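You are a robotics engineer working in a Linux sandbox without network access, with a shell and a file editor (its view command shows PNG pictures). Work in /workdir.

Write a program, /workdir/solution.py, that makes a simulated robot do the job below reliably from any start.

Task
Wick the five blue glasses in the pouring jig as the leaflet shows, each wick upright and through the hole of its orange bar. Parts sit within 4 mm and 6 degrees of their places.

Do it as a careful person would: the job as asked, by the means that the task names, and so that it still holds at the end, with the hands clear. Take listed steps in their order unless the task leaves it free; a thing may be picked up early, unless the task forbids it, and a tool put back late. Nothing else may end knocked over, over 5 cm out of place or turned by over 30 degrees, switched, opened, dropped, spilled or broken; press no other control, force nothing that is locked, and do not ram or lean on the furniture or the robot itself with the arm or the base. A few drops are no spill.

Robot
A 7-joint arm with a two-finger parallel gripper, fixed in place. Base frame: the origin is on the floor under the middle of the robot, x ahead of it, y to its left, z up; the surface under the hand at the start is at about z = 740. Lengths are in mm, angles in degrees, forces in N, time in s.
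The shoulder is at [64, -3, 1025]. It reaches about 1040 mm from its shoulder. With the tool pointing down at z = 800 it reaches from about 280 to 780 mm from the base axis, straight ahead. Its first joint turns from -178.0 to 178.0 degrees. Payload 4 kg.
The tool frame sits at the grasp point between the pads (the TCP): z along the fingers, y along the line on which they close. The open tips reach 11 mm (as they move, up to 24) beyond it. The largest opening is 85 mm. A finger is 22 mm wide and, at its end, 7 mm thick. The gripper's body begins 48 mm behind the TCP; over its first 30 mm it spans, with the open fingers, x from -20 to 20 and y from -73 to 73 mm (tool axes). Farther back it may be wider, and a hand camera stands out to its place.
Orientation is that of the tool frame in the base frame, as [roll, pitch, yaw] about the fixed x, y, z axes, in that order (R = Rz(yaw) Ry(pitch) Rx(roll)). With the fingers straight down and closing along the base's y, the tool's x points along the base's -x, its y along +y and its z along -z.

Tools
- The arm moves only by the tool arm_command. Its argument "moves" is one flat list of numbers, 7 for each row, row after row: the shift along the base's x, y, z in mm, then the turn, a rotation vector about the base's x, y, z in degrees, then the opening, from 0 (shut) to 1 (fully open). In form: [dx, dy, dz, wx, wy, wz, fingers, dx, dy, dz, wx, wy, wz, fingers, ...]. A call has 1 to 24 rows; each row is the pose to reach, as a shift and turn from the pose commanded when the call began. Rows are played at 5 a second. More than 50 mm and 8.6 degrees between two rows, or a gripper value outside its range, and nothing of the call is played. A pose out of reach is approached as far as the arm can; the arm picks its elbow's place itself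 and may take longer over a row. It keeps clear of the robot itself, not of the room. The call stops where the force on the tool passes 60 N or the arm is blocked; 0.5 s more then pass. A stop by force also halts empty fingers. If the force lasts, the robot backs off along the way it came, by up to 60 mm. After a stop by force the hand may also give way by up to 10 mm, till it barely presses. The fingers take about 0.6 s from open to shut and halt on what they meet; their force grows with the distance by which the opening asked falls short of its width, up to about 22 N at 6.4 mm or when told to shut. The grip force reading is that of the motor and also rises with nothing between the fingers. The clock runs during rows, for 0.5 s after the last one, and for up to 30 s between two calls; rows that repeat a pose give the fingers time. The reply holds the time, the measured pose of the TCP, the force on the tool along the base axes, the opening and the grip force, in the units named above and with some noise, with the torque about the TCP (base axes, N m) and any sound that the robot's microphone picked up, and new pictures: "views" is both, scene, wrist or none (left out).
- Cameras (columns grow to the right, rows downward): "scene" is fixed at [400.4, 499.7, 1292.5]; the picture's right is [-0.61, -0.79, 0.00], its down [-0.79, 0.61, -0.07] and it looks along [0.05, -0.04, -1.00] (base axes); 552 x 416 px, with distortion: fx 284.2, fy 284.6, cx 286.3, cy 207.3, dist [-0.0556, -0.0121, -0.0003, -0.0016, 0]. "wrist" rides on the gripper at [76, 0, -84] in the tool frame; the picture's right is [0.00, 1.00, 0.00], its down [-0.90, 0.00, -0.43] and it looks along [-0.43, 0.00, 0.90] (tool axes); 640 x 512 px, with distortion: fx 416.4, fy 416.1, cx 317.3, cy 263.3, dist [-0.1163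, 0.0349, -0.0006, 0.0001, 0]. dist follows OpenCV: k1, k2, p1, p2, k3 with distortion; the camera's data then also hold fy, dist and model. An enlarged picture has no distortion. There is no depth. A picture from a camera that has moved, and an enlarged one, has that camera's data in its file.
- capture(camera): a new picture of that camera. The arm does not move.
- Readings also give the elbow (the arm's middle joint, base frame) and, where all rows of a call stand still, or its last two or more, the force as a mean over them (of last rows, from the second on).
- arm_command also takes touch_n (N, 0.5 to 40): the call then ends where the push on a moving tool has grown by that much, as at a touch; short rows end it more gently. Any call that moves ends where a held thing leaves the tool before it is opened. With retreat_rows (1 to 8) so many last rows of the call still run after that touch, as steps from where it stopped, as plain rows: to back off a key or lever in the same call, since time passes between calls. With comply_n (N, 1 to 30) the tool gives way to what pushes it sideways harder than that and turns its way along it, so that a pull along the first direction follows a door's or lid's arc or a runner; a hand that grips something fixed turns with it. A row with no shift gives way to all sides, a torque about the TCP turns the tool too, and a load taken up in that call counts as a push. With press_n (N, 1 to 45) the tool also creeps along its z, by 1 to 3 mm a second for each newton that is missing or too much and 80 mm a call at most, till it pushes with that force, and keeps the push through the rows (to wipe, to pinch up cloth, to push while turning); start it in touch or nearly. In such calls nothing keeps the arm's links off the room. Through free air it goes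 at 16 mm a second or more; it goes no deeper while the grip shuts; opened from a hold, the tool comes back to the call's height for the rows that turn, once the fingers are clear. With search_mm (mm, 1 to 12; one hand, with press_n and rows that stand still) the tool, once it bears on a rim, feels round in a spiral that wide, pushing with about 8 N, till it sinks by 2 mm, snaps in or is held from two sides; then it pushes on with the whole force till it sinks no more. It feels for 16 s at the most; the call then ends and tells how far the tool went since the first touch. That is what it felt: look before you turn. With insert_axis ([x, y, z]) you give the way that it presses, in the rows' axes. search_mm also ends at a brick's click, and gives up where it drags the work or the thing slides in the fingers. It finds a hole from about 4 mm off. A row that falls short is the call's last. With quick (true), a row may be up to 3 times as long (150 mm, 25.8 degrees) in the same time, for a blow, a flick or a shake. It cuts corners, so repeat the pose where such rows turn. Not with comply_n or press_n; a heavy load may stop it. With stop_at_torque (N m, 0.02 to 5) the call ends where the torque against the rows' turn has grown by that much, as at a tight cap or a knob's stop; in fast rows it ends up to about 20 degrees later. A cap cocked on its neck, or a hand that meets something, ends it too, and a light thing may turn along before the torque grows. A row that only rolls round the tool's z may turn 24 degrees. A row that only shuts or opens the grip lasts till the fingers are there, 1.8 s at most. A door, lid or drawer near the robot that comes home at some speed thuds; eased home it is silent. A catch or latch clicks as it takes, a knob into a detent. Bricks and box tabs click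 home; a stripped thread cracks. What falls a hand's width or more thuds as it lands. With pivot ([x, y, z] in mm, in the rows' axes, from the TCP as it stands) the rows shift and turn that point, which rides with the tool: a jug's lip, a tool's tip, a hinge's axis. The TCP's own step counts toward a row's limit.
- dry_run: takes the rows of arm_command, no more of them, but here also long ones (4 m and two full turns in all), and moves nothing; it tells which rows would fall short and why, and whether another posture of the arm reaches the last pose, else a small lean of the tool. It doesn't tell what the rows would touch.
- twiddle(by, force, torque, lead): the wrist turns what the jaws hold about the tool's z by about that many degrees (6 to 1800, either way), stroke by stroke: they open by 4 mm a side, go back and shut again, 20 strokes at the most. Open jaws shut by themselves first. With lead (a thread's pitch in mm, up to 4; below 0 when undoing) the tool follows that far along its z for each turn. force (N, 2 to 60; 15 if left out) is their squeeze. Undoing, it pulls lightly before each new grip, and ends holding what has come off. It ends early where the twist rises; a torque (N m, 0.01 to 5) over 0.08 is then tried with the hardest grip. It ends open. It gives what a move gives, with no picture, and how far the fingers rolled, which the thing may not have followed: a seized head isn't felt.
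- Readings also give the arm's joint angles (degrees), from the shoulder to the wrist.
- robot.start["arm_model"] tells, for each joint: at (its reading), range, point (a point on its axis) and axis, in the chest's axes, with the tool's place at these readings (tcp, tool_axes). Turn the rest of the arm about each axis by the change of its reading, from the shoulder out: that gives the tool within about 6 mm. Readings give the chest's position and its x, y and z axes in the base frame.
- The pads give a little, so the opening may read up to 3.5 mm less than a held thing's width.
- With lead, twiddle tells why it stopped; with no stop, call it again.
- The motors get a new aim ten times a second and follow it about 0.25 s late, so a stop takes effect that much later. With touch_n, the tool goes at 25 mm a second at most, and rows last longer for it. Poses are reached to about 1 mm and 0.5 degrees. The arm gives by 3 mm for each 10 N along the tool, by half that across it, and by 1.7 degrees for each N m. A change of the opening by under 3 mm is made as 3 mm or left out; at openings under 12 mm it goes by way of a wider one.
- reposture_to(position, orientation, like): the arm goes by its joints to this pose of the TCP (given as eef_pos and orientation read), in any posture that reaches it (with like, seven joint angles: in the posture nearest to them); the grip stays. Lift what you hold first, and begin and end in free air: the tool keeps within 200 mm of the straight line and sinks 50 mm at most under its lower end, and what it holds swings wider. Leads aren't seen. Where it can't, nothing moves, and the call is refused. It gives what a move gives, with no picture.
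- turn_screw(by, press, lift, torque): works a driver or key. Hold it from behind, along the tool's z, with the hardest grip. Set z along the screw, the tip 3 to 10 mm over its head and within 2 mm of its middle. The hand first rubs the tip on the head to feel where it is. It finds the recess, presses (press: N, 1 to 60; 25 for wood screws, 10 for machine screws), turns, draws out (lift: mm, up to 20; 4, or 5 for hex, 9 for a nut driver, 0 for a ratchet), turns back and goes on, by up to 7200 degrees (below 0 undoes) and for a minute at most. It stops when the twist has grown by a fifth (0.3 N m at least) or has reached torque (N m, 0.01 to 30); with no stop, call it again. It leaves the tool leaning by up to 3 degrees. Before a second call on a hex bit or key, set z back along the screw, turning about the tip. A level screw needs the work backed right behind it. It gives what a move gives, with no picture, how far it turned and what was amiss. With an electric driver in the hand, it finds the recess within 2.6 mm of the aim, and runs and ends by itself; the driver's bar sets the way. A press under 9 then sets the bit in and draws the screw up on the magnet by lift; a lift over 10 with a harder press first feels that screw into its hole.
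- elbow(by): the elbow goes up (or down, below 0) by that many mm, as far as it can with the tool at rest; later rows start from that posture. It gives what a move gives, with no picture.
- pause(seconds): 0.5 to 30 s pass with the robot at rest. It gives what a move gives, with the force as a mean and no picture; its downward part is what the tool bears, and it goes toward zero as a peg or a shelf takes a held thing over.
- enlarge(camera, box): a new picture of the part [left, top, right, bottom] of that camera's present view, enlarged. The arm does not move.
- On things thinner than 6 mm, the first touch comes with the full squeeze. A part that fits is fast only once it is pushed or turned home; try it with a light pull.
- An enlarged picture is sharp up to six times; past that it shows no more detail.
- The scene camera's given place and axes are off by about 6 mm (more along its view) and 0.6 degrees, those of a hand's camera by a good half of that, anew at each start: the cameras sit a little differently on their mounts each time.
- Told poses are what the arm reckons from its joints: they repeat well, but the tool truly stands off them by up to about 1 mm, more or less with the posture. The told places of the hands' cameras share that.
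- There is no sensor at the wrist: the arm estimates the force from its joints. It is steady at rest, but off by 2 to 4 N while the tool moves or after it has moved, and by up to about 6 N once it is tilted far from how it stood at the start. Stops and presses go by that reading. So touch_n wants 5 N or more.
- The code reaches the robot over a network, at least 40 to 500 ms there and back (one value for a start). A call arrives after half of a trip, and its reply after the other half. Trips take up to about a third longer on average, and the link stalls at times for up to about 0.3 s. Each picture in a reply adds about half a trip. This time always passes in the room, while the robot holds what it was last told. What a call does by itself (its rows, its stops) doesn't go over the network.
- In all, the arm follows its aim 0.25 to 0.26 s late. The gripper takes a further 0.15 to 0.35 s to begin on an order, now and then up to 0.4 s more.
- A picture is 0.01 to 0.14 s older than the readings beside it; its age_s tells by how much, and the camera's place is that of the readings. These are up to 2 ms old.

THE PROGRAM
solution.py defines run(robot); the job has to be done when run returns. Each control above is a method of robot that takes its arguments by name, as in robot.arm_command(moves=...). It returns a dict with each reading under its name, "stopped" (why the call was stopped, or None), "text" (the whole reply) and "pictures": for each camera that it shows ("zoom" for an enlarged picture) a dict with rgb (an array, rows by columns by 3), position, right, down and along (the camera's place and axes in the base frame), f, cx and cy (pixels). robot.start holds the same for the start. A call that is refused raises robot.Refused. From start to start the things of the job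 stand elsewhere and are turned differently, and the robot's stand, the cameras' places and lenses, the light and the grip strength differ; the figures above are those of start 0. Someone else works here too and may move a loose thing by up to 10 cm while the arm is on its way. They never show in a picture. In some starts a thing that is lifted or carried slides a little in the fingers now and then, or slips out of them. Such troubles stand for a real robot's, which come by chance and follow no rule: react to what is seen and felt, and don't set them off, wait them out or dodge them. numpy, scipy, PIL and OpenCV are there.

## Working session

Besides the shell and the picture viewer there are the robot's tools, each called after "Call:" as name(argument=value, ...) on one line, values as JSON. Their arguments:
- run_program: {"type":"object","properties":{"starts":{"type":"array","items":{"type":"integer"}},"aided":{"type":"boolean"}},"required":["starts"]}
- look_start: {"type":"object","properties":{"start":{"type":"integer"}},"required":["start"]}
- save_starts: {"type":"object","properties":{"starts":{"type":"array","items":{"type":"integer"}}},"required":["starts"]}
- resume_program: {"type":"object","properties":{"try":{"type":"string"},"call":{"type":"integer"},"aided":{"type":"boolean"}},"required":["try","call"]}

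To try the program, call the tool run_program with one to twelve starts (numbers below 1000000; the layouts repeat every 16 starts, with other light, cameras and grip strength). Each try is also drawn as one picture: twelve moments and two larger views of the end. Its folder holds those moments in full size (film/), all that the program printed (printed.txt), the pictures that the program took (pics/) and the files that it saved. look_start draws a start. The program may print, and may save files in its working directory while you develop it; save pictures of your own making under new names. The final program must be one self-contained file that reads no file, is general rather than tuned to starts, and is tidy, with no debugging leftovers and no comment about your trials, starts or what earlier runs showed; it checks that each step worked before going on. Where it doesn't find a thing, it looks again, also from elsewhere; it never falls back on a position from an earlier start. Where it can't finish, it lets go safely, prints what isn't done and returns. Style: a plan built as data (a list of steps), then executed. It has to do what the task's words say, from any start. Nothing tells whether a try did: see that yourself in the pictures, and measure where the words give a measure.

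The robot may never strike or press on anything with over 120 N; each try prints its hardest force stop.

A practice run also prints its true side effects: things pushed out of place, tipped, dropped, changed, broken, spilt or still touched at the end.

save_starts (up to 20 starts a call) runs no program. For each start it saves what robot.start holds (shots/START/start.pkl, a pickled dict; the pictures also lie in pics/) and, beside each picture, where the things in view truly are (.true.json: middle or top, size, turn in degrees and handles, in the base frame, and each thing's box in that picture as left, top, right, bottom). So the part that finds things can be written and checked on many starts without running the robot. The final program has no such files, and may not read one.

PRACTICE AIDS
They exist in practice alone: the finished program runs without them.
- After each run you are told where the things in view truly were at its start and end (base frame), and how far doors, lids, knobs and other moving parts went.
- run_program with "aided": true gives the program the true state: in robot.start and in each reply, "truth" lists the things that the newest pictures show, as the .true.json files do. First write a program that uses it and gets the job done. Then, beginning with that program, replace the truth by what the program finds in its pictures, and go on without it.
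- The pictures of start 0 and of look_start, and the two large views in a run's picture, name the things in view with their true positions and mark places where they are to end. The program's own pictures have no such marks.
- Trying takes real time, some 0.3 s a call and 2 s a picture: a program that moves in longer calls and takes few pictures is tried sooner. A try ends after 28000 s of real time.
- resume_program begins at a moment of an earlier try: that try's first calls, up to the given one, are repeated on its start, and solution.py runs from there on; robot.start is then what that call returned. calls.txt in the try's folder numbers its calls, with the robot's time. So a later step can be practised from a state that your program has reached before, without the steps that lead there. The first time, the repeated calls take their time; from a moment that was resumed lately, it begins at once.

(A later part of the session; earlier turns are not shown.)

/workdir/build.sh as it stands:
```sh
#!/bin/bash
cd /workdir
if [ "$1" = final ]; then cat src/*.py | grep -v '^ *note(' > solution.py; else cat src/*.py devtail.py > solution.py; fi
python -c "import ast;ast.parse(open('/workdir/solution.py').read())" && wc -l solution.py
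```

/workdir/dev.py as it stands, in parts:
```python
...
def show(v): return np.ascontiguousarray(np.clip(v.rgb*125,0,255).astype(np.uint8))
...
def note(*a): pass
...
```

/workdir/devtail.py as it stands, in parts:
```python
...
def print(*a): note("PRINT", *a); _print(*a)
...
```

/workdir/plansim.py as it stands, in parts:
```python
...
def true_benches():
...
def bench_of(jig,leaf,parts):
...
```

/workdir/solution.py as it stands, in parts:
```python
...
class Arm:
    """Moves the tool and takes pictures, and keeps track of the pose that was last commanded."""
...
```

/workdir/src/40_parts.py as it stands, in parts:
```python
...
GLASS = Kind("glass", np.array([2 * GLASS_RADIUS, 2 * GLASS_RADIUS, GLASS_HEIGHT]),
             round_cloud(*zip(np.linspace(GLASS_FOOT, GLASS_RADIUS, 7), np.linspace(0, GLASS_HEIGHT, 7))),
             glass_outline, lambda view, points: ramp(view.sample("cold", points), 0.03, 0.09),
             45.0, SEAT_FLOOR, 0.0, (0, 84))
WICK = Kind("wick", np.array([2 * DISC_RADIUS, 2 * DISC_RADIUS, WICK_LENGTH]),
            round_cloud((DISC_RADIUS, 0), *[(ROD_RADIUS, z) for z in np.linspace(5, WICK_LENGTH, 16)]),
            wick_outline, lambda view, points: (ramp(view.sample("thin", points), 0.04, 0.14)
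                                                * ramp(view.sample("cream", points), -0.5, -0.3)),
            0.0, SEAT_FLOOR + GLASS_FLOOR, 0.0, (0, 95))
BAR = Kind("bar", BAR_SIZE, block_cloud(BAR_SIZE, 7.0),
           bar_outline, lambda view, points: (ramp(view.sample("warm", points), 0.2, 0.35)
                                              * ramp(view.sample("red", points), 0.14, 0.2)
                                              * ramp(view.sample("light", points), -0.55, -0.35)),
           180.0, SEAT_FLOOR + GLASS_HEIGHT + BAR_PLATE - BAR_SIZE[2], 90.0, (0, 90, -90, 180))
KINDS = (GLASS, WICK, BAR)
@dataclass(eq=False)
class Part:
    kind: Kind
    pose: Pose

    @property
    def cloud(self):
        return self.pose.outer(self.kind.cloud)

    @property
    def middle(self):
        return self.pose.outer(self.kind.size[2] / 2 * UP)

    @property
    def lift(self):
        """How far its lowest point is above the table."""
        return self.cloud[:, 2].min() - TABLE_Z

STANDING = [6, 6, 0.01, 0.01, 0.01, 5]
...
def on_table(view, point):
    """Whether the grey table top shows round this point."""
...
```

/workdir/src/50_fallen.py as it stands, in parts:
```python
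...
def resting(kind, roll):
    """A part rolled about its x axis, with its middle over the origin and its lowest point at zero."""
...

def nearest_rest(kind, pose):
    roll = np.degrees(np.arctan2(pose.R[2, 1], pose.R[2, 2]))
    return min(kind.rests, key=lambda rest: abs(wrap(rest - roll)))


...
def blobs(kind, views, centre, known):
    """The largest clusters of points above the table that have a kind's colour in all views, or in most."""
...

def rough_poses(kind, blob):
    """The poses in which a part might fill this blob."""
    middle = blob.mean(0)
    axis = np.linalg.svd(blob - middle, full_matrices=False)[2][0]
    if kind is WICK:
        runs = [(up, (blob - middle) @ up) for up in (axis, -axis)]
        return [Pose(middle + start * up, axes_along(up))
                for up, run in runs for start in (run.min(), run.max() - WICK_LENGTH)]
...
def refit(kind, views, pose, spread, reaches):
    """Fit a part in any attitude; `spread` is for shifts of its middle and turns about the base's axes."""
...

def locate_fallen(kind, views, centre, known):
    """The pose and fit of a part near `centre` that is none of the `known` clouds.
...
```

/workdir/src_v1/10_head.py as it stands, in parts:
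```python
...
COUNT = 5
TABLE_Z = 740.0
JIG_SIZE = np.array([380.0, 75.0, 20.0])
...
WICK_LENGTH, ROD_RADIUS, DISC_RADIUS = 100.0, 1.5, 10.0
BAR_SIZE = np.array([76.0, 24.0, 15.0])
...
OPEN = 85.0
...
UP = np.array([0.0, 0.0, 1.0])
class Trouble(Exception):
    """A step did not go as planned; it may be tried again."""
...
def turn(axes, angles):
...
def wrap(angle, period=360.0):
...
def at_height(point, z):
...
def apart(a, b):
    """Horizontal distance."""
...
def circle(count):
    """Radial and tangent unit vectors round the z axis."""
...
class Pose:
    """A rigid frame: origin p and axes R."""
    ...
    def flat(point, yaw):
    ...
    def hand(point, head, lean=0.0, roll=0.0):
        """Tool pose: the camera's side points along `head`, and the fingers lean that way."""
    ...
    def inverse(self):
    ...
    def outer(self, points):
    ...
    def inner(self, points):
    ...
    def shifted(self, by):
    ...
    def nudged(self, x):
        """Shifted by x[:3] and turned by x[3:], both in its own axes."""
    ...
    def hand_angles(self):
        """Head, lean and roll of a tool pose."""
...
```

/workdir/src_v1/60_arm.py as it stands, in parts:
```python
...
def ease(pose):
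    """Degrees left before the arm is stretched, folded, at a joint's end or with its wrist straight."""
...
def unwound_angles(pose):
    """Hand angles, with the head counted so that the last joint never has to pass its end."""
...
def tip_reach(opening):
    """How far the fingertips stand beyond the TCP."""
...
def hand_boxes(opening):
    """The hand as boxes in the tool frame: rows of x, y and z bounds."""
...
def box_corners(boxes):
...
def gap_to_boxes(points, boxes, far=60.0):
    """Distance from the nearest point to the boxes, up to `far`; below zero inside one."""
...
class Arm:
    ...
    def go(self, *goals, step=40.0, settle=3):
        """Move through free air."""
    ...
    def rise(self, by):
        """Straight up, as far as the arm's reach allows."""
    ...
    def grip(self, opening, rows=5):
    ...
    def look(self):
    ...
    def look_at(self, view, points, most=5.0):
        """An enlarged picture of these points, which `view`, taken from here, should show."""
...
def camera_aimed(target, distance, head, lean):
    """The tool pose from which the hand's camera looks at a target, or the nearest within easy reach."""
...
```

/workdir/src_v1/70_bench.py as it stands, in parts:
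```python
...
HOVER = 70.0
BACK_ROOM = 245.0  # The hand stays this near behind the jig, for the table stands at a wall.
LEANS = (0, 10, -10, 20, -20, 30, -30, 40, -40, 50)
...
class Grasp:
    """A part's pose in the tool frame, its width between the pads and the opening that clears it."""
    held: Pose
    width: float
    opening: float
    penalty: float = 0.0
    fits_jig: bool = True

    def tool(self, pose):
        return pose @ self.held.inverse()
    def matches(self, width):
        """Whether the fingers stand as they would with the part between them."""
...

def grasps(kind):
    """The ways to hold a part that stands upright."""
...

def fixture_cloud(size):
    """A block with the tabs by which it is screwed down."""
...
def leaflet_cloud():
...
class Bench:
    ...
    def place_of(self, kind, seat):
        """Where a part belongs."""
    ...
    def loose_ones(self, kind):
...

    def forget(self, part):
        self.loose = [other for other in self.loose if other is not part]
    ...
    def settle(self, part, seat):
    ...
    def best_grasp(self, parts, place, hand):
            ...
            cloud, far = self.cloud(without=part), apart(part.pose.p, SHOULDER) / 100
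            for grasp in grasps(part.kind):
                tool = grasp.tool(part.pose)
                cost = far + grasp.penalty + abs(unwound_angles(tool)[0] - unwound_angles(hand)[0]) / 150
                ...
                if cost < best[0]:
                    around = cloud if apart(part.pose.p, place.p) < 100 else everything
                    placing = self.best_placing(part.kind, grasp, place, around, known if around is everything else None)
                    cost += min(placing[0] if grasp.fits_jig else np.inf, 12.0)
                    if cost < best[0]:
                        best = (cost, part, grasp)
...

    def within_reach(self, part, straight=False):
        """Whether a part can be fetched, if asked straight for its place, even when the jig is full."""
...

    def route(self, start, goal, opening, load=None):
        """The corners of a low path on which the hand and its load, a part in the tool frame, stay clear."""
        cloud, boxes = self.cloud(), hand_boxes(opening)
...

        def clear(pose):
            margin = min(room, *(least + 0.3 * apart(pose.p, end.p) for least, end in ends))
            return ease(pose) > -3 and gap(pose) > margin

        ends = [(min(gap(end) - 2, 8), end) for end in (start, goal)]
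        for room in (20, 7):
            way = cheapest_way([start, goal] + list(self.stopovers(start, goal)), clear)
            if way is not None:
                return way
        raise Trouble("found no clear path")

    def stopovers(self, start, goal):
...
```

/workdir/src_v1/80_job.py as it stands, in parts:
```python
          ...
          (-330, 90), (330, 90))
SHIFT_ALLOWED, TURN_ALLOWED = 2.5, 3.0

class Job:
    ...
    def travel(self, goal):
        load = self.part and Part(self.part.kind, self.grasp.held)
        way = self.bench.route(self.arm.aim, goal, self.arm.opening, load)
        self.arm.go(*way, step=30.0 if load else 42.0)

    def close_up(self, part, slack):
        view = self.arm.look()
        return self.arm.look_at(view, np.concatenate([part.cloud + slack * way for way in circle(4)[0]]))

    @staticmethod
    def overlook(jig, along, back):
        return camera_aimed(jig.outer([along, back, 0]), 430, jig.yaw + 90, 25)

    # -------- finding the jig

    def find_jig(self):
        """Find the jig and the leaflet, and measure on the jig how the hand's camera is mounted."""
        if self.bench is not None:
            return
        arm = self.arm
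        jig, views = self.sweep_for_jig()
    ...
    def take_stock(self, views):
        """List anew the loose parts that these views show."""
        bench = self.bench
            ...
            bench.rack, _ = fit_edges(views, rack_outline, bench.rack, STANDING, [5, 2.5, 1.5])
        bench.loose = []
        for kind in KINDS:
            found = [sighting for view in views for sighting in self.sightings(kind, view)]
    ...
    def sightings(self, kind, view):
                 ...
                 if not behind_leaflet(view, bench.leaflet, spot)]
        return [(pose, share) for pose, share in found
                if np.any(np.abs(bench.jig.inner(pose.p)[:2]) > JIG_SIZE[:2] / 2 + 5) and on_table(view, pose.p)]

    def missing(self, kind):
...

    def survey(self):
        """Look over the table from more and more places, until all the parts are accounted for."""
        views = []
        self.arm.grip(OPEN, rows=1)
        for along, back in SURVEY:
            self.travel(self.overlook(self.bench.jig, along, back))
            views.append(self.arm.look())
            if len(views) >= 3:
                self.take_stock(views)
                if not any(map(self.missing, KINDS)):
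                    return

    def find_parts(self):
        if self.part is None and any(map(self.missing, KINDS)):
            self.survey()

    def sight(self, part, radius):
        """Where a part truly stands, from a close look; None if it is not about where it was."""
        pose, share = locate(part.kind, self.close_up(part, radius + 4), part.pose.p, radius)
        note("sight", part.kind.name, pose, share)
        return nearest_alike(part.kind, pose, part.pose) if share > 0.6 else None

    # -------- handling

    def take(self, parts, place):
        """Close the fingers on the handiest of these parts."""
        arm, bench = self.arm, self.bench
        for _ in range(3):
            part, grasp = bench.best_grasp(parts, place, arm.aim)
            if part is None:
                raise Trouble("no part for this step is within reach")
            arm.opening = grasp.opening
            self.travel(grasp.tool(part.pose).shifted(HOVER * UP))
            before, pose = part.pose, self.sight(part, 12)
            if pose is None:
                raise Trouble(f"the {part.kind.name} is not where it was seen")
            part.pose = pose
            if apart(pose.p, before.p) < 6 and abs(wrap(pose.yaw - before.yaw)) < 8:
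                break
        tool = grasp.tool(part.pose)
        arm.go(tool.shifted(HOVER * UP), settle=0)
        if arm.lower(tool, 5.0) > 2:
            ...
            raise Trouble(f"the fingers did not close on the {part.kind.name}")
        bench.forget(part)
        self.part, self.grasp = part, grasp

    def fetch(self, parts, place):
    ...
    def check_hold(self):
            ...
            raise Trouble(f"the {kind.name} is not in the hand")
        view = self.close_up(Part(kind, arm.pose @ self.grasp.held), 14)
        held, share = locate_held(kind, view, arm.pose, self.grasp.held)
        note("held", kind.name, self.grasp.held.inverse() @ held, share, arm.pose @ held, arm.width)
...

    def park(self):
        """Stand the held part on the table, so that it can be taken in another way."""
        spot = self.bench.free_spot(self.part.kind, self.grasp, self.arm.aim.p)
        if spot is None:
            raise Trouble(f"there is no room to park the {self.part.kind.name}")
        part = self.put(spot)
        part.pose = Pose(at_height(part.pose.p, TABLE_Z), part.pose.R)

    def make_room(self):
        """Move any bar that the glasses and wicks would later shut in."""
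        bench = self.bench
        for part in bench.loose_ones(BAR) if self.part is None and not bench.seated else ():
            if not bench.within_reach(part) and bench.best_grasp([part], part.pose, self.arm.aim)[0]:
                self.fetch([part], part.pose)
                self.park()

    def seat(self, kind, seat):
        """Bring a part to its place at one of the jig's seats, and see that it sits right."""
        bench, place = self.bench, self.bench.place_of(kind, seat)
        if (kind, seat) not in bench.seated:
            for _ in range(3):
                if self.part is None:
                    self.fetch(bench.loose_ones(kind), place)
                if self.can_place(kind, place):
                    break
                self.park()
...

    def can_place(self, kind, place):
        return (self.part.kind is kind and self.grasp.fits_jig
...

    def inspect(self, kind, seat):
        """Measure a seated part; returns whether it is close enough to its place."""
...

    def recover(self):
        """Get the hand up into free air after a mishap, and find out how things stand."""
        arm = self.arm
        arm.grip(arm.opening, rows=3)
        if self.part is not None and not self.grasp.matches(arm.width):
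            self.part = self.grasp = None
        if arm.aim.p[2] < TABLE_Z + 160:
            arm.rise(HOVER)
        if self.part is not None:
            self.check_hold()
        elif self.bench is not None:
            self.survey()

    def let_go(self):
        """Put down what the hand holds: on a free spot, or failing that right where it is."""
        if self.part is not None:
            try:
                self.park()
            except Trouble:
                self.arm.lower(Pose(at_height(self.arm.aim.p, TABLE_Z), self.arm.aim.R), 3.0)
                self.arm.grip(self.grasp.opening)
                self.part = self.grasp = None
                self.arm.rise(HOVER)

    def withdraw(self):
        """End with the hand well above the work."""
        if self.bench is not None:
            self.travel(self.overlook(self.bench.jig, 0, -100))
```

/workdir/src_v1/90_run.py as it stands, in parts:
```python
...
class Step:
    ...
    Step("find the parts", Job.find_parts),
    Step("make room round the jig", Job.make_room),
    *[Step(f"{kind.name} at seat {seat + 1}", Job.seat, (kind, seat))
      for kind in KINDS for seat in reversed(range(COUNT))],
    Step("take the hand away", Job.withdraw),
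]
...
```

```bash
cd /workdir && rm -rf src_v2 && cp -r src src_v2 && python - <<'E'
def edit(p,*pairs):
    s=open(p).read()
    for a,b in pairs:
        assert s.count(a)==1,(p,a,s.count(a))
        s=s.replace(a,b)
    open(p,'w').write(s)
def cut(p,a,b):
    s=open(p).read(); return s[s.index(a):s.index(b) if b else None]

edit('src/40_parts.py',('''class Part:
    kind: Kind
    pose: Pose

''','''class Part:
    """One part; `astray` if it has fallen, so that a plain look over the table may miss it."""
    kind: Kind
    pose: Pose
    astray: bool = False

    @property
    def toppled(self):
        return self.pose.tilt > 30

    @property
    def upright(self):
        return self.pose.tilt < 4

'''))

p='src/50_fallen.py'
edit(p,(cut(p,'def locate_fallen(',None),'''def locate_fallen(kind, views, clouds):
    """The part that best fills one of these clouds of points, or None, and how well it fits the views.

    It is taken to lie on the table, or else level on something, unless it fits clearly better aslant.
    """
    fits = []
    for rough in [pose for cloud in clouds for pose in rough_poses(kind, cloud)]:
        free, share = refit(kind, views, rough, [6, 6, 8, 10, 10, 10], [8, 4, 2, 1.2])
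        if share > 0.3:
            middle = Part(kind, free).middle
            low = Pose.flat(at_height(middle, TABLE_Z), free.yaw) @ resting(kind, nearest_rest(kind, free))
            raised = low.shifted(middle - Part(kind, low).middle)
            raised, raised_share = refit(kind, views, raised, [6, 6, 6, 0.01, 0.01, 5], [3, 1.2])
            fits += [refit(kind, views, low, STANDING, [3, 1.2]), (raised, raised_share - 0.06), (free, share - 0.1)]
    parts = [(Part(kind, pose, astray=True), share) for pose, share in fits]
    return max((fit for fit in parts if fit[0].lift > -2), key=lambda fit: fit[1], default=(None, 0.0))
'''),
('''def nearest_rest(kind, pose):
    roll = np.degrees(np.arctan2(pose.R[2, 1], pose.R[2, 2]))
    return min(kind.rests, key=lambda rest: abs(wrap(rest - roll)))
''','''def nearest_rest(kind, pose):
    return min(kind.rests, key=lambda rest: abs(wrap(rest - pose.roll)))
'''),
('''def rough_poses(kind, blob):
    """The poses in which a part might fill this blob."""
    middle = blob.mean(0)
    axis = np.linalg.svd(blob - middle, full_matrices=False)[2][0]
    if kind is WICK:
        runs = [(up, (blob - middle) @ up) for up in (axis, -axis)]
''','''def rough_poses(kind, cloud):
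    """The poses in which a part might fill this cloud of points."""
    middle = cloud.mean(0)
    axis = np.linalg.svd(cloud - middle, full_matrices=False)[2][0]
    if kind is WICK:
        runs = [(up, (cloud - middle) @ up) for up in (axis, -axis)]
'''))

edit('src/10_head.py',('''    @property
    def tilt(self):''','''    @property
    def roll(self):
        return float(np.degrees(np.arctan2(self.R[2, 1], self.R[2, 2])))

    @property
    def tilt(self):'''))

p='src/70_bench.py'
edit(p,('''    """A part's pose in the tool frame, its width between the pads and the opening that clears it."""
''','''    """A part's pose in the tool frame, its width between the pads and the opening that clears it.

    `lands` is the roll at which the part is to be set down, 0 for upright.
    """
'''),
('''    fits_jig: bool = True
''','''    fits_jig: bool = True
    lands: float = 0.0
'''),
(cut(p,'def grasps(kind):','def fixture_cloud'),'''def rolling_grasps(part):
    """Across a toppled part, leaning so that the hand can roll it to another of its rests."""
    kind, roll = part.kind, part.pose.roll
    height, width, opening = {GLASS: (30, 46, 66), WICK: (18, 2 * ROD_RADIUS, 22), BAR: (7.5, BAR_SIZE[0], OPEN)}[kind]
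    for lands, slant, head in itertools.product(kind.rests, range(-54, 55, 3), (90, 270)):
        slants = np.radians([slant, slant + wrap(lands - roll)])
        if abs(slants[1]) < np.radians(55):
            rooms = [resting(kind, rest).outer(height * UP)[2] - 2 for rest in (roll, lands)]
            back = max(0, *(tip_reach(width) + (11 * np.abs(np.sin(slants)) - rooms) / np.cos(slants)))
            tool = (Pose(height * UP, turn("x", slant - roll)) @ Pose.hand([0, 0, 0], head)).nudged([0, 0, -back, 0, 0, 0])
            penalty = 4 * np.sum(slants ** 2) + 15 * (abs(lands) > part.pose.tilt - 45)
            yield Grasp(tool.inverse(), width, opening, penalty, fits_jig=False, lands=lands)


def grasps(part):
    """The ways to hold a part."""
    if part.toppled:
        yield from rolling_grasps(part)
        return
    for lean in LEANS:
        for grasp in {GLASS: glass_grasps, WICK: wick_grasps, BAR: bar_grasps}[part.kind](lean):
            grasp.penalty += abs(lean) / 12 + 0.5 * (lean < 0)
            yield grasp


def alike(kind, pose):
    """The poses, turned about the vertical, that look the same as this one."""
    if pose.tilt > 30:
        return [pose]
    return [pose @ Pose.flat([0, 0, 0], yaw) for yaw in np.arange(0, 360, kind.symmetry or 15)]


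'''),
('''    def forget(self, part):''','''    def over_jig(self, point, margin):
        return np.all(np.abs(self.jig.inner(point)[:2]) < JIG_SIZE[:2] / 2 + margin)

    def untidy(self):
        """The parts that have fallen over, or onto the jig."""
        return [part for part in self.loose if part.astray and (not part.upright or self.over_jig(part.pose.p, 5))]

    def forget(self, part):'''),
('''            for grasp in grasps(part.kind):
                tool = grasp.tool(part.pose)''','''            for grasp in grasps(part):
                tool = grasp.tool(part.pose)'''),
('''                    around = cloud if apart(part.pose.p, place.p) < 100 else everything
                    placing = self.best_placing(part.kind, grasp, place, around, known if around is everything else None)
                    cost += min(placing[0] if grasp.fits_jig else np.inf, 12.0)
''','''                    around = (cloud, None) if apart(part.pose.p, place.p) < 100 else (everything, known)
                    cost += min(self.best_placing(part.kind, grasp, place, *around)[0], 12) if grasp.fits_jig else 12
'''),
(cut(p,'    def within_reach(','    def route('),'''    def within_reach(self, part, onward=False):
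        """Whether a part can be fetched even when the jig is full; if asked, by a hold that takes it onward."""
        full = [Part(kind, self.place_of(kind, seat)).cloud for kind in KINDS for seat in range(COUNT)]
        cloud = np.concatenate([self.cloud(only_fixed=True)] + full)
        return any(np.isfinite(self.strain(grasp.tool(part.pose), grasp.opening, cloud)) for grasp in grasps(part)
                   if not onward or grasp.fits_jig or abs(grasp.lands) < part.pose.tilt - 45)

    def free_spot(self, kind, grasp, near):
        """A roomy place on the table, in front of the jig, where a held part can be taken anew."""
        cloud, rest, options = self.cloud(), resting(kind, grasp.lands), []
        radius = np.abs(rest.outer(kind.cloud)[:, :2]).max()
        for along, back in itertools.product(range(-330, 331, 30), (-80, -105, -130, -155)):
            spot = self.jig.outer([along, back, 0])
            room = np.hypot(*(cloud - spot)[:, :2].T).min() - radius
            if room > 3 and self.span[0] < along < self.span[1]:
                options.append((200 / min(room, 45) + apart(spot, near) / 150, spot))
        for _, spot in sorted(options, key=lambda option: option[0]):
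            yaws = np.arange(0, 360 if grasp.lands else max(kind.symmetry, 1), 22.5)
            ways = [self.best_placing(kind, grasp, Pose.flat(spot + 3 * UP, yaw) @ rest, cloud) for yaw in yaws]
            for cost, pose in sorted(ways, key=lambda way: way[0]):
                if cost < 12 and self.within_reach(Part(kind, pose.shifted(-3 * UP)), onward=True):
                    return pose
        return None

'''),
('''        """The corners of a low path on which the hand and its load, a part in the tool frame, stay clear."""''',
 '''        """The corners of a low path that is clear for the hand and its load, a part in the tool frame, or None."""'''),
('''        for room in (20, 7):
            way = cheapest_way([start, goal] + list(self.stopovers(start, goal)), clear)
            if way is not None:
                return way
        raise Trouble("found no clear path")
''','''        for room in (20, 7):
            way = cheapest_way([start, goal] + list(self.stopovers(start, goal)), clear)
            if way is not None:
                break
        return way
'''))

p='src/80_job.py'
edit(p,('''        way = self.bench.route(self.arm.aim, goal, self.arm.opening, load)
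        self.arm.go(*way, step=30.0 if load else 42.0)

    def close_up(self, part, slack):
        view = self.arm.look()
        return self.arm.look_at(view, np.concatenate([part.cloud + slack * way for way in circle(4)[0]]))
''','''        way = self.bench.route(self.arm.aim, goal, self.arm.opening, load)
        if way is None:
            raise Trouble("found no clear path")
        self.arm.go(*way, step=30.0 if load else 42.0)

    def tour(self, poses):
        """The views from those of the poses to which a clear path leads, with the fingers open."""
        self.arm.opening = OPEN
        for pose in poses:
            way = self.bench.route(self.arm.aim, pose, OPEN)
            if way is not None:
                self.arm.go(*way, step=42.0)
                yield self.arm.look()

    def close_up(self, part, slack, view=None):
        points = np.concatenate([part.cloud + slack * way for way in circle(4)[0]])
        return self.arm.look_at(view or self.arm.look(), points)
'''),
('''        """List anew the loose parts that these views show."""''','''        """List anew the loose parts that these views show standing on the table or in the rack."""'''),
('''        bench.loose = []
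''','''        bench.loose = [part for part in bench.loose if part.astray]
'''),
('''        return [(pose, share) for pose, share in found
                if np.any(np.abs(bench.jig.inner(pose.p)[:2]) > JIG_SIZE[:2] / 2 + 5) and on_table(view, pose.p)]
''','''        return [(pose, share) for pose, share in found if not bench.over_jig(pose.p, 5) and on_table(view, pose.p)]
'''),
(cut(p,'    def survey(self):','    def find_parts'),'''    def survey(self):
        """Look over the table from more and more places, until all the parts are accounted for."""
        views = []
        for view in self.tour(self.overlook(self.bench.jig, *place) for place in SURVEY):
            views.append(view)
            if len(views) >= 3:
                self.take_stock(views)
                if not any(map(self.missing, KINDS)):
                    return
        for kind, along in itertools.product(KINDS, (0, -300, 300)):
            if self.missing(kind):
                self.hunt(kind, along)

    def hunt(self, kind, along):
        """Search about this place along the jig for a part that has fallen, however it lies."""
        bench = self.bench
        places = [(np.clip(along + aside, -380, 380), back) for aside, back in HUNT]
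        views = list(self.tour(self.overlook(bench.jig, *place) for place in places))
        known = [part.cloud for part in bench.parts(kind)] + [bench.leaflet.outer(leaflet_cloud()[:-1])]
        clouds = list(blobs(kind, views, bench.jig @ Pose.flat([along, 15, 0], 0), known))
        if kind is WICK:
            empty = [seat for seat in range(COUNT) if (WICK, seat) not in bench.seated]
            clouds += [Part(WICK, bench.place_of(WICK, seat)).cloud for seat in empty]
        part, share = locate_fallen(kind, views, clouds)
        note("HUNT", kind.name, along, len(views), part and part.pose, share)
        if share > 0.3:
            self.examine(part)

    def examine(self, part):
        """Measure from close by how a fallen part lies, and list it if it is there; returns whether it is."""
        poses = [camera_aimed(part.middle, 300, self.bench.jig.yaw + head, lean) for head, lean in CLOSE_LOOKS]
        views = [self.close_up(part, 25, view) for view in self.tour(poses)]
        part, share = locate_fallen(part.kind, views, [part.cloud]) if len(views) > 1 else (None, 0.0)
        note("EXAMINE", part and part.kind.name, len(views), part and part.pose, share)
        if share > 0.5:
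            self.bench.add(part)
        return share > 0.5

'''),
('''SHIFT_ALLOWED,''','''HUNT = ((-130, -40), (-60, -150), (60, -150), (130, -40))
CLOSE_LOOKS = ((180, 0), (90, 40), (0, 0))
SHIFT_ALLOWED,'''),
('''        if self.part is None and any(map(self.missing, KINDS)):
            self.survey()
''','''        if any(map(self.missing, KINDS)):
            self.survey()
'''),
('''            before, pose = part.pose, self.sight(part, 12)
            if pose is None:
                raise Trouble(f"the {part.kind.name} is not where it was seen")
            part.pose = pose
            if apart(pose.p, before.p) < 6 and abs(wrap(pose.yaw - before.yaw)) < 8:
                break
        tool = grasp.tool(part.pose)
''','''            before, pose = part.pose, self.sight(part, 12) if part.upright else part.pose
            if pose is None:
                bench.forget(part)
                raise Trouble(f"the {part.kind.name} is not where it was seen")
            part.pose = pose
            if apart(pose.p, before.p) < 6 and abs(wrap(pose.yaw - before.yaw)) < 8:
                break
        bench.forget(part)
        tool = grasp.tool(part.pose)
'''),
('''        bench.forget(part)
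        self.part, self.grasp = part, grasp
''','''        self.part, self.grasp = part, grasp
'''),
('''        view = self.close_up(Part(kind, arm.pose @ self.grasp.held), 14)
''','''        if self.part.toppled:
            return
        view = self.close_up(Part(kind, arm.pose @ self.grasp.held), 14)
'''),
(cut(p,'    def park(self):','    def make_room'),'''    def park(self):
        """Set the held part on the table, so that it can be taken in another way."""
        bench, rolled = self.bench, self.part.toppled
        spot = bench.free_spot(self.part.kind, self.grasp, self.arm.aim.p)
        if spot is None:
            raise Trouble(f"there is no room to park the {self.part.kind.name}")
        part = self.put(spot)
        part.pose = part.pose.shifted(-part.lift * UP)
        part.astray |= part.kind is WICK
        if rolled:
            bench.forget(part)
            if not self.examine(part):
                raise Trouble(f"the {part.kind.name} did not stay where it was put")

    def tidy(self):
        """Stand on a free spot whatever has fallen over or onto the jig."""
        for _ in range(6):
            if self.bench.best_grasp(self.bench.untidy(), self.bench.jig, self.arm.aim)[0] is None:
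                return
            self.fetch(self.bench.untidy(), self.bench.jig)
            self.park()

'''),
('''bench.loose_ones(BAR) if self.part is None and not bench.seated else ()''','''bench.loose_ones(BAR) if not bench.seated else ()'''),
('''                if self.part is None:
                    self.fetch(bench.loose_ones(kind), place)
                if self.can_place(kind, place):
''','''                self.fetch(bench.loose_ones(kind), place)
                if self.can_place(place):
'''),
(cut(p,'    def can_place(','    def inspect('),'''    def can_place(self, place):
        cost, _ = self.bench.best_placing(self.part.kind, self.grasp, place, self.bench.cloud())
        return self.grasp.fits_jig and np.isfinite(cost)

    def look_over(self, seat):
        """See that a finished seat is still as it should be."""
        self.checked.discard((BAR, seat))
        self.seat(BAR, seat)

'''),
(cut(p,'    def recover(self):','    def let_go'),'''    def recover(self):
        """Get the hand up into free air and empty after a mishap, and find out how things stand."""
        arm, bench, lost = self.arm, self.bench, None
        arm.grip(arm.opening, rows=3)
        if self.part is not None and not self.grasp.matches(arm.width):
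            lost, self.part = Part(self.part.kind, arm.pose @ self.grasp.held), None
        if arm.aim.p[2] < TABLE_Z + 160:
            arm.rise(HOVER)
        if bench is None:
            return
        if lost is not None:
            self.trace(lost)
        elif self.part is not None:
            self.check_hold()
            self.park()
        self.survey()
        topmost = {seat: (kind, seat) for kind in KINDS for seat in range(COUNT) if (kind, seat) in bench.seated}
        self.checked = (self.checked & set(bench.seated)) - set(topmost.values())

    def trace(self, lost):
        """Find a part that has slipped from the fingers. Right over its place it will have dropped into it."""
        bench = self.bench
        for seat in range(COUNT):
            place = bench.place_of(lost.kind, seat)
            if (lost.kind, seat) not in bench.seated and apart(lost.pose.p, place.p) < 5:
                bench.settle(Part(lost.kind, place), seat)
                return
        self.hunt(lost.kind, bench.jig.inner(lost.pose.p)[0])

'''))
edit('src/90_run.py',('''    Step("make room round the jig", Job.make_room),
''','''    Step("stand up what has fallen", Job.tidy),
    Step("make room round the jig", Job.make_room),
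'''),('''    Step("take the hand away"''','''    *[Step(f"look over seat {seat + 1}", Job.look_over, (seat,)) for seat in range(COUNT)],
    Step("take the hand away"'''))
E
./build.sh
```

```text
1689 solution.py
```

```bash
cd /workdir && cat > ed.py <<'E'
def edit(p,*pairs):
    s=open(p).read()
    for a,b in pairs:
        assert s.count(a)==1,(p,a,s.count(a))
        s=s.replace(a,b)
    open(p,'w').write(s)
def cut(p,a,b):
    s=open(p).read(); i=s.index(a); return s[i:s.index(b,i) if b else None]
E
python - <<'E'
from ed import *
p='src/80_job.py'
edit(p,('leaflet_cloud()[:-1]','leaflet_cloud()'),
(cut(p,'    def tidy(self):','    def seat('),'''    def move_aside(self, part):
        if self.bench.best_grasp([part], part.pose, self.arm.aim)[0] is not None:
            self.fetch([part], part.pose)
            self.park()

    def tidy(self):
        """Stand on a free spot whatever has fallen over or onto the jig; that may take several holds."""
        for _ in range(4):
            for part in self.bench.untidy():
                self.move_aside(part)

    def make_room(self):
        """Move any bar that the glasses and wicks would later shut in."""
        for part in self.bench.loose_ones(BAR):
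            if not self.bench.seated and not self.bench.within_reach(part):
                self.move_aside(part)

'''))
E
cat > t34.py <<'E'
"""plan-only simulation of righting fallen parts"""
from plansim import *
B=true_benches()
def trial(s,kind,rest,g):
    jig,leaf,parts=B[s]; b=bench_of(jig,leaf,parts); n=int(g.integers(0,5))
    for k in KINDS:
        for q in range(5):
            if KINDS.index(k)<KINDS.index(kind) or (k is kind and 4-q<n): b.forget(b.loose_ones(k)[0]); b.seated[k,q]=Part(k,b.place_of(k,q))
    b.forget(b.loose_ones(kind)[0]); cloud=b.cloud()
    while True:
        part=Part(kind,jig@Pose.flat([g.uniform(-300,280),g.uniform(-150,110),0],g.uniform(0,360))@resting(kind,rest),True)
        if np.min(np.linalg.norm(part.cloud[:,None,:2]-cloud[None,:,:2],axis=2))>4 and b.leaflet.inner(part.pose.p)[1]<30: break
    b.add(part); hand=Job.overlook(jig,0,-40); ev=[s,kind.name,rest,jig.inner(part.middle)[:2].round().tolist(),round(wrap(part.pose.yaw-jig.yaw))]
    for _ in range(4):
        if not part.toppled: break
        nv=sum(b.route(hand,camera_aimed(part.middle,300,jig.yaw+h,l),OPEN) is not None for h,l in CLOSE_LOOKS)
        if nv<3: ev.append('views%d'%nv)
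        p,gr=b.best_grasp([part],part.pose,hand)
        if p is None: return ev+['NOGRASP']
        t=gr.tool(part.pose).shifted(HOVER*UP)
        if b.route(hand,t,gr.opening) is None: return ev+['NOPATH']
        hand=t; b.forget(part); sp=b.free_spot(kind,gr,hand.p)
        if sp is None: return ev+['NOSPOT']
        t=gr.tool(sp).shifted(HOVER*UP)
        if b.route(hand,t,gr.opening,Part(kind,gr.held)) is None: return ev+['NOPATH2',unwound_angles(hand).round(),unwound_angles(t).round()]
        ev.append('%d>%d:%d'%(hand.hand_angles()[1],t.hand_angles()[1],gr.lands)); hand=t; part.pose=sp.shifted(-3*UP); b.add(part)
    return ev+(['STILL'] if part.toppled else [])
g=np.random.default_rng(int(sys.argv[1]))
for i in range(int(sys.argv[2])):
    kind,rest=[(GLASS,84),(WICK,95),(BAR,90),(GLASS,84),(WICK,95),(BAR,180)][i%6]; t0=time.time()
    print(*trial(int(g.integers(0,16)),kind,rest,g),'%.0fs'%(time.time()-t0),flush=True)
E
(timeout 500 python t34.py 1 24 > o1.txt 2>&1 &) ; timeout 500 python t34.py 2 24 > o2.txt 2>&1; sleep 20; cat o1.txt o2.txt
```

```text
7 glass 84 [15.0, -99.0] -1 views2 NOGRASP 2s
1 wick 95 [-151.0, -131.0] 93 views2 42>-53:0 0s
14 bar 90 [105.0, -117.0] 135 NOGRASP 0s
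1 glass 84 [-10.0, -130.0] 176 NOGRASP 1s
8 wick 95 [-214.0, 101.0] 145 -14>-14:95 3>3:95 3>3:95 3>3:95 STILL 3s
11 bar 180 [225.0, -146.0] 109 -36>54:90 views2 -45>44:0 1s
7 glass 84 [141.0, -143.0] 161 -6>-6:84 views2 -30>53:0 1s
7 wick 95 [-23.0, -117.0] 80 views2 51>-44:0 1s
2 bar 90 [-280.0, -101.0] -117 -6>-6:90 -36>53:0 1s
7 glass 84 [-4.0, -113.0] -102 views2 -33>51:0 1s
15 wick 95 [-222.0, -138.0] 63 views2 -42>52:0 1s
11 bar 180 [-231.0, -56.0] 34 NOGRASP 0s
14 glass 84 [-288.0, -129.0] 78 NOSPOT 1s
6 wick 95 [-232.0, -121.0] 168 views2 -12>-12:95 views2 -42>52:0 1s
15 bar 90 [-286.0, -133.0] -13 views2 -8>-9:90 views2 NOSPOT 1s
6 glass 84 [-262.0, -107.0] 100 views2 -30>53:0 1s
7 wick 95 [39.0, -133.0] 19 views2 NOGRASP 0s
13 bar 180 [-273.0, -132.0] 29 views2 -36>54:-90 -36>53:0 1s
7 glass 84 [-1.0, -71.0] 63 views2 NOGRASP 1s
7 wick 95 [268.0, -99.0] 172 NOGRASP 0s
11 bar 90 [-174.0, -66.0] -165 views2 0>0:90 views2 -36>53:0 1s
2 glass 84 [205.0, -99.0] 37 NOGRASP 1s
0 wick 95 [-172.0, -107.0] -30 views2 -5>-5:95 42>-53:0 1s
6 bar 180 [-243.0, -52.0] 164 views2 -6>-6:180 views2 -36>54:90 views2 -36>53:0 2s
13 glass 84 [-268.0, -79.0] -123 NOGRASP 1s
4 wick 95 [-213.0, -38.0] -119 NOGRASP 0s
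15 bar 90 [-73.0, -101.0] 125 views2 0>0:90 -36>53:0 1s
9 glass 84 [-238.0, -123.0] 73 views2 33>-51:0 1s
7 wick 95 [200.0, -36.0] -39 NOGRASP 0s
7 bar 180 [-242.0, -140.0] -107 NOSPOT 1s
9 glass 84 [-64.0, -99.0] 62 39>-45:0 1s
7 wick 95 [244.0, 45.0] -153 NOGRASP 0s
14 bar 90 [-293.0, -73.0] 4 -5>-5:90 NOSPOT 1s
9 glass 84 [-236.0, -135.0] -7 views2 NOGRASP 0s
5 wick 95 [-115.0, -137.0] 140 views2 NOGRASP 0s
15 bar 180 [4.0, -148.0] 53 NOSPOT 1s
15 glass 84 [-14.0, -132.0] 112 30>29:84 views2 -30>53:0 3s
5 wick 95 [174.0, -61.0] 132 -5>-6:95 views2 -42>52:0 2s
6 bar 90 [-268.0, -27.0] -54 views2 NOSPOT 1s
5 glass 84 [123.0, -122.0] -47 -27>-27:84 views2 NOSPOT 1s
6 wick 95 [234.0, -84.0] 59 42>-53:0 1s
12 bar 180 [-182.0, -92.0] -70 NOSPOT 1s
13 glass 84 [-294.0, -99.0] 5 -5>-5:84 33>-51:0 1s
4 wick 95 [-163.0, -106.0] -150 views2 NOGRASP 0s
7 bar 90 [-270.0, -64.0] -92 -36>53:0 1s
15 glass 84 [-37.0, -111.0] -27 0>0:84 views2 NOSPOT 1s
0 wick 95 [-245.0, -100.0] -62 42>-53:0 1s
10 bar 180 [-149.0, -144.0] -117 views2 -36>54:90 views2 -36>53:0 1s
```

```bash
cd /workdir && python - <<'E'
from ed import *
p='src/70_bench.py'
edit(p,(cut(p,'def rolling_grasps(part):','def grasps(part)'),'''def rolling_grasps(part):
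    """Across a toppled part, leaning so that the hand can roll it to another of its rests."""
    kind, roll = part.kind, part.pose.roll
    height, width, opening = {GLASS: (30, 46, 66), WICK: (18, 2 * ROD_RADIUS, 22), BAR: (7.5, BAR_SIZE[0], OPEN)}[kind]
    corners = box_corners(hand_boxes(opening))
    for lands, slant, head in itertools.product(kind.rests, range(-54, 55, 3), (90, 270)):
        slants = np.radians([slant, slant + wrap(lands - roll)])
        if abs(slants[1]) > np.radians(55):
            continue
        # The tool stands back far enough for its fingertips to clear the table, before and after.
        rooms = [resting(kind, rest).outer(height * UP)[2] - 2 for rest in (roll, lands)]
        back = max(0, *(tip_reach(width) + (11 * np.abs(np.sin(slants)) - rooms) / np.cos(slants)))
        tool = (Pose(height * UP, turn("x", slant - roll)) @ Pose.hand([0, 0, 0], head)).nudged([0, 0, -back, 0, 0, 0])
        if (resting(kind, lands) @ tool).outer(corners)[:, 2].min() > 1.5:
            penalty = 4 * np.sum(slants ** 2) + 15 * (abs(lands) > part.pose.tilt - 45)
            yield Grasp(tool.inverse(), width, opening, penalty, fits_jig=False, lands=lands)


'''))
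E
cat > t35.py <<'E'
from plansim import *
B=true_benches()
for h,l in ((180,0),(0,0),(90,0),(90,15),(90,25),(90,40),(45,0),(135,0),(225,0),(-45,0),(270,0)):
    ok=[]
    for s in (0,5,9,14):
        b=bench_of(*B[s]); jig=b.jig
        ok.append(''.join('.x'[b.route(Job.overlook(jig,0,-40),camera_aimed(jig.outer([u,v,20]),300,jig.yaw+h,l),OPEN) is None] for v in (-140,-60,0,60,130) for u in (-280,0,280)))
    print(h,l,*ok)
E
python t35.py > o1.txt & timeout 500 python t34.py 2 36 | sed 's/views2 //g' > o2.txt 2>&1; wait; cat o1.txt o2.txt
```

```text
180 0 ............... ............... ............... ...............
0 0 ............... ............... ............... ...............
90 0 ............... ............... ............... ...............
90 15 ............... ............... ............... ...............
90 25 ............... ............... ............... ...............
90 40 .x..x..x..x.... .x............. x..x..x..x..... xx........x....
45 0 ............... ............... ............... ...............
135 0 ............... ............... ............... ...............
225 0 ............... ..x..x........x ..x..x..x..x..x ..x..x.....x..x
-45 0 ............... ............... ............... ...............
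270 0 .x..x..x..x..x. ............... x..x..x..x..x.. ...............
13 glass 84 [-268.0, -79.0] -123 NOGRASP 1s
4 wick 95 [-213.0, -38.0] -119 NOGRASP 0s
15 bar 90 [-73.0, -101.0] 125 0>0:90 -36>53:0 1s
9 glass 84 [-238.0, -123.0] 73 33>-51:0 1s
7 wick 95 [200.0, -36.0] -39 NOGRASP 0s
7 bar 180 [-242.0, -140.0] -107 -36>54:-90 -36>53:0 1s
9 glass 84 [-64.0, -99.0] 62 39>-45:0 1s
7 wick 95 [244.0, 45.0] -153 NOGRASP 0s
14 bar 90 [-293.0, -73.0] 4 -5>-5:90 -36>53:0 1s
9 glass 84 [-236.0, -135.0] -7 NOGRASP 0s
5 wick 95 [-115.0, -137.0] 140 NOGRASP 0s
15 bar 180 [4.0, -148.0] 53 45>-45:-90 45>-45:0 1s
15 glass 84 [-14.0, -132.0] 112 30>29:84 -30>53:0 4s
5 wick 95 [174.0, -61.0] 132 -5>-6:95 -42>52:0 2s
6 bar 90 [-268.0, -27.0] -54 -36>53:0 1s
5 glass 84 [123.0, -122.0] -47 -27>-27:84 33>-51:0 1s
6 wick 95 [234.0, -84.0] 59 44>-49:0 1s
12 bar 180 [-182.0, -92.0] -70 -36>54:90 -36>53:0 2s
13 glass 84 [-294.0, -99.0] 5 -5>-5:84 33>-51:0 1s
4 wick 95 [-163.0, -106.0] -150 NOGRASP 0s
7 bar 90 [-270.0, -64.0] -92 -36>53:0 1s
15 glass 84 [-37.0, -111.0] -27 0>0:84 -30>53:0 2s
0 wick 95 [-245.0, -100.0] -62 -42>53:0 1s
10 bar 180 [-149.0, -144.0] -117 -36>54:90 -36>53:0 1s
7 glass 84 [-285.0, -128.0] 147 -30>53:0 1s
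14 wick 95 [-277.0, -146.0] -39 -42>52:0 1s
0 bar 90 [145.0, -114.0] -20 0>0:90 45>-45:0 1s
11 glass 84 [-244.0, 61.0] 116 17>17:84 -30>53:0 2s
10 wick 95 [-210.0, -113.0] 164 -9>-9:95 -42>52:0 1s
0 bar 180 [-235.0, -111.0] 76 -36>54:90 -36>53:0 2s
3 glass 84 [-283.0, -31.0] 133 14>14:84 8>8:84 8>8:84 8>8:84 STILL 2s
12 wick 95 [-172.0, -149.0] -22 -5>-5:95 -42>52:0 1s
2 bar 90 [-177.0, -83.0] -85 NOGRASP 1s
8 glass 84 [-218.0, 96.0] -175 NOGRASP 2s
1 wick 95 [171.0, -121.0] -108 45>-49:0 1s
15 bar 180 [217.0, -121.0] -148 -36>54:-90 -9>-9:-90 -36>53:0 4s
```

```bash
cd /workdir && python - <<'E'
from ed import *
p='src/70_bench.py'
edit(p,(cut(p,'    def untidy(self):','    def forget'),''),
('''    def over_jig(self, point, margin):
        return np.all(np.abs(self.jig.inner(point)[:2]) < JIG_SIZE[:2] / 2 + margin)
''','''    def over_jig(self, points):
        return np.any(np.all(np.abs(self.jig.inner(points)[..., :2]) < JIG_SIZE[:2] / 2 + 5, -1))
'''),
(cut(p,'    def route(','        def clear(pose)'),'''    def gap(self, tool, opening, cloud, load=None):
        """The room round the hand and its load, which is a part in the tool frame."""
        boxes, near = hand_boxes(opening), cloud[np.hypot(*(cloud - tool.p)[:, :2].T) < 320]
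        gaps = [gap_to_boxes(tool.inner(near), boxes, 25.0),
                BACK_ROOM - self.jig.inner(tool.outer(box_corners(boxes)))[:, 1].max()]
        if load is not None:
            bounds = np.stack([load.kind.cloud.min(0), load.kind.cloud.max(0)], 1)[None]
            gaps.append(gap_to_boxes((tool @ load.pose).inner(near), bounds, 25.0))
        return min(gaps)

    def route(self, start, goal, opening, load=None):
        """The corners of a low path on which the hand and its load stay clear, or None."""
'''),
('''            return ease(pose) > -3 and gap(pose) > margin

        ends = [(min(gap(end) - 2, 8), end) for end in (start, goal)]
''','''            return ease(pose) > -3 and self.gap(pose, opening, cloud, load) > margin

        cloud = self.cloud()
        ends = [(min(self.gap(end, opening, cloud, load) - 2, 8), end) for end in (start, goal)]
'''))
p='src/80_job.py'
edit(p,('bench.over_jig(pose.p, 5)','bench.over_jig(pose.p)'),
('((180, 0), (90, 40), (0, 0))','((180, 0), (135, 0), (90, 20), (45, 0), (0, 0))'),
('''        self.arm.opening = OPEN
        for pose in poses:
            way = self.bench.route(self.arm.aim, pose, OPEN)
            if way is not None:
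                self.arm.go(*way, step=42.0)
                yield self.arm.look()
''','''        arm, bench = self.arm, self.bench
        arm.opening = OPEN
        for pose in poses:
            way = bench.gap(pose, OPEN, bench.cloud()) > 12 and bench.route(arm.aim, pose, OPEN)
            if way:
                arm.go(*way, step=42.0)
                yield arm.look()
'''),
(cut(p,'    def tidy(self):','    def make_room'),'''    def clear_jig(self):
        """Take off the jig whatever has fallen onto it."""
        for part in list(self.bench.loose):
            if part.astray and self.bench.over_jig(part.cloud):
                self.move_aside(part)

'''),
('''            for _ in range(3):
                self.fetch(bench.loose_ones(kind), place)''','''            for _ in range(6):
                self.fetch(bench.loose_ones(kind), place)'''))
edit('src/90_run.py',('Step("stand up what has fallen", Job.tidy)','Step("clear the jig", Job.clear_jig)'))
E
cat > t35.py <<'E'
from plansim import *
B=true_benches()
def ok(b,pose): return b.gap(pose,OPEN,b.cloud())>12 and b.route(Job.overlook(b.jig,0,-40),pose,OPEN) is not None
for s in range(16):
    b=bench_of(*B[s]); jig=b.jig
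    print(s,' '.join(''.join(str(sum(ok(b,camera_aimed(jig.outer([u,v,20]),300,jig.yaw+h,l)) for h,l in CLOSE_LOOKS)) for u in (-300,-150,0,150,300)) for v in (-140,0,55,130,180)),
      'survey',''.join('x.'[int(ok(b,Job.overlook(jig,*p)))] for p in SURVEY),'hunt',[sum(ok(b,Job.overlook(jig,np.clip(a+x,-380,380),y)) for x,y in HUNT) for a in (-300,0,300)])
E
python t35.py
```

```text
0 55555 55444 52113 40002 30001 survey ......... hunt [4, 4, 4]
1 55555 55445 43125 20005 20002 survey ......... hunt [4, 4, 4]
2 55555 55555 53325 30003 20002 survey ......... hunt [4, 4, 4]
3 55555 55555 43255 30025 20025 survey ......... hunt [4, 4, 4]
4 55555 55555 43334 30003 30003 survey ......... hunt [4, 4, 4]
5 55555 54335 41115 30003 30002 survey ......... hunt [4, 4, 4]
6 55555 45555 31135 20005 20003 survey ......... hunt [4, 4, 4]
7 55555 53345 51135 20025 20025 survey ......... hunt [4, 4, 4]
8 55555 54355 51155 40025 40025 survey ......... hunt [4, 4, 4]
9 55555 55555 41355 40155 40045 survey ......... hunt [4, 4, 4]
10 55555 55555 43345 30015 30015 survey ......... hunt [4, 4, 4]
11 55555 54335 41114 40002 40002 survey ......... hunt [4, 4, 4]
12 55555 55455 53225 54025 54024 survey ......... hunt [4, 4, 4]
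13 55555 55555 52555 41345 31245 survey ......... hunt [4, 4, 4]
14 55555 55555 41135 30005 30005 survey ......... hunt [4, 4, 4]
15 55555 43345 31135 20025 20015 survey ......... hunt [4, 4, 4]
```

```bash
cd /workdir && sed -i 's/^CLOSE_LOOKS = .*/CLOSE_LOOKS = ((180, 0), (145, 45), (90, 20), (35, 45), (0, 0))/' src/80_job.py && python t35.py | cut -c1-34
cat > exp7.py <<'E'

# ---- experiment: let go of parts in mid-carry, to try the recovery
_X = {"job": None, "todo": {}, "g": None, "count": Counter()}
_init, _play, _fetch = Job.__init__, Arm.play, Job.fetch
def _init2(self, robot):
    _init(self, robot); _X["job"] = self
    g = _X["g"] = np.random.default_rng(int(abs(robot.start["eef_pos"][0] * 1000)))
    _X["todo"] = {(k, int(g.integers(0, 5))): g.choice(["carry", "carry", "carry", "carry", "lift", "lower"]) for k in KINDS}
    _X["arm"] = None
def _fetch2(self, parts, place):
    k = parts[0].kind if parts else None
    _X["arm"] = _X["todo"].pop((k, sum(q is k for q, _ in self.bench.seated)), None)
    _fetch(self, parts, place)
def _play2(self, poses, **opt):
    job = _X["job"]; mode = _X.get("arm")
    if job.part is None or mode is None or len(poses) < 4: return _play(self, poses, **opt)
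    d = poses[-1].p - self.aim.p
    here = "carry" if np.hypot(*d[:2]) > 20 else "lift" if d[2] > 30 else "lower" if d[2] < -30 else None
    if here != mode: return _play(self, poses, **opt)
    _X["arm"] = None
    k = int(_X["g"].integers(1, len(poses) - 3))
    if k > 12: _play(self, poses[:k - 8], **opt); poses = poses[k - 8:]; k = 8
    poses = poses[:k + 4]; rows = []
    for i, q in enumerate(poses):
        rows += [*(q.p - self.aim.p), *Rotation.from_matrix(q.R @ self.aim.R.T).as_rotvec(degrees=True), (self.opening if i < k else job.grasp.opening) / OPEN]
    self.reading = self.robot.arm_command(moves=[float(v) for v in rows]); self.aim = self.pose
    note("INJECT", job.part.kind.name, mode, job.bench.jig.inner((self.pose @ job.grasp.held).p).round().tolist())
    job.grasp.width = -50.0; self.opening = job.grasp.opening
    return "the held thing left the tool (injected)"
Job.__init__, Arm.play, Job.fetch = _init2, _play2, _fetch2
E
./build.sh && cat exp7.py >> solution.py; cat fin.py
```

```text
0 55554 55555 54334 41012 31012 su
1 55544 55545 55344 41014 31012 su
2 55554 55555 55545 31013 21012 su
3 55544 55555 55455 30024 20024 su
4 55554 55555 55555 31013 31013 su
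5 55554 55554 53335 31003 31002 su
6 55544 55555 43345 21014 20013 su
7 55555 55555 53345 20024 20024 su
8 55554 55555 53355 41024 41014 su
9 55544 55555 53455 41245 41034 su
10 55554 55555 55555 31024 31024 s
11 55554 55555 53335 41002 41002 s
12 55555 55555 54345 43024 43013 s
13 55554 55555 53555 41134 31134 s
14 55554 55555 53345 31014 30014 s
15 55544 55555 43345 21024 20024 s
1691 solution.py
"""judge runs from the last true places that the logged pictures showed"""
import sys,glob,json,numpy as np,os
print([os.path.basename(f) for f in glob.glob(glob.glob(f'/workdir/runs/{sys.argv[1]}*')[0]+'/*')])
```

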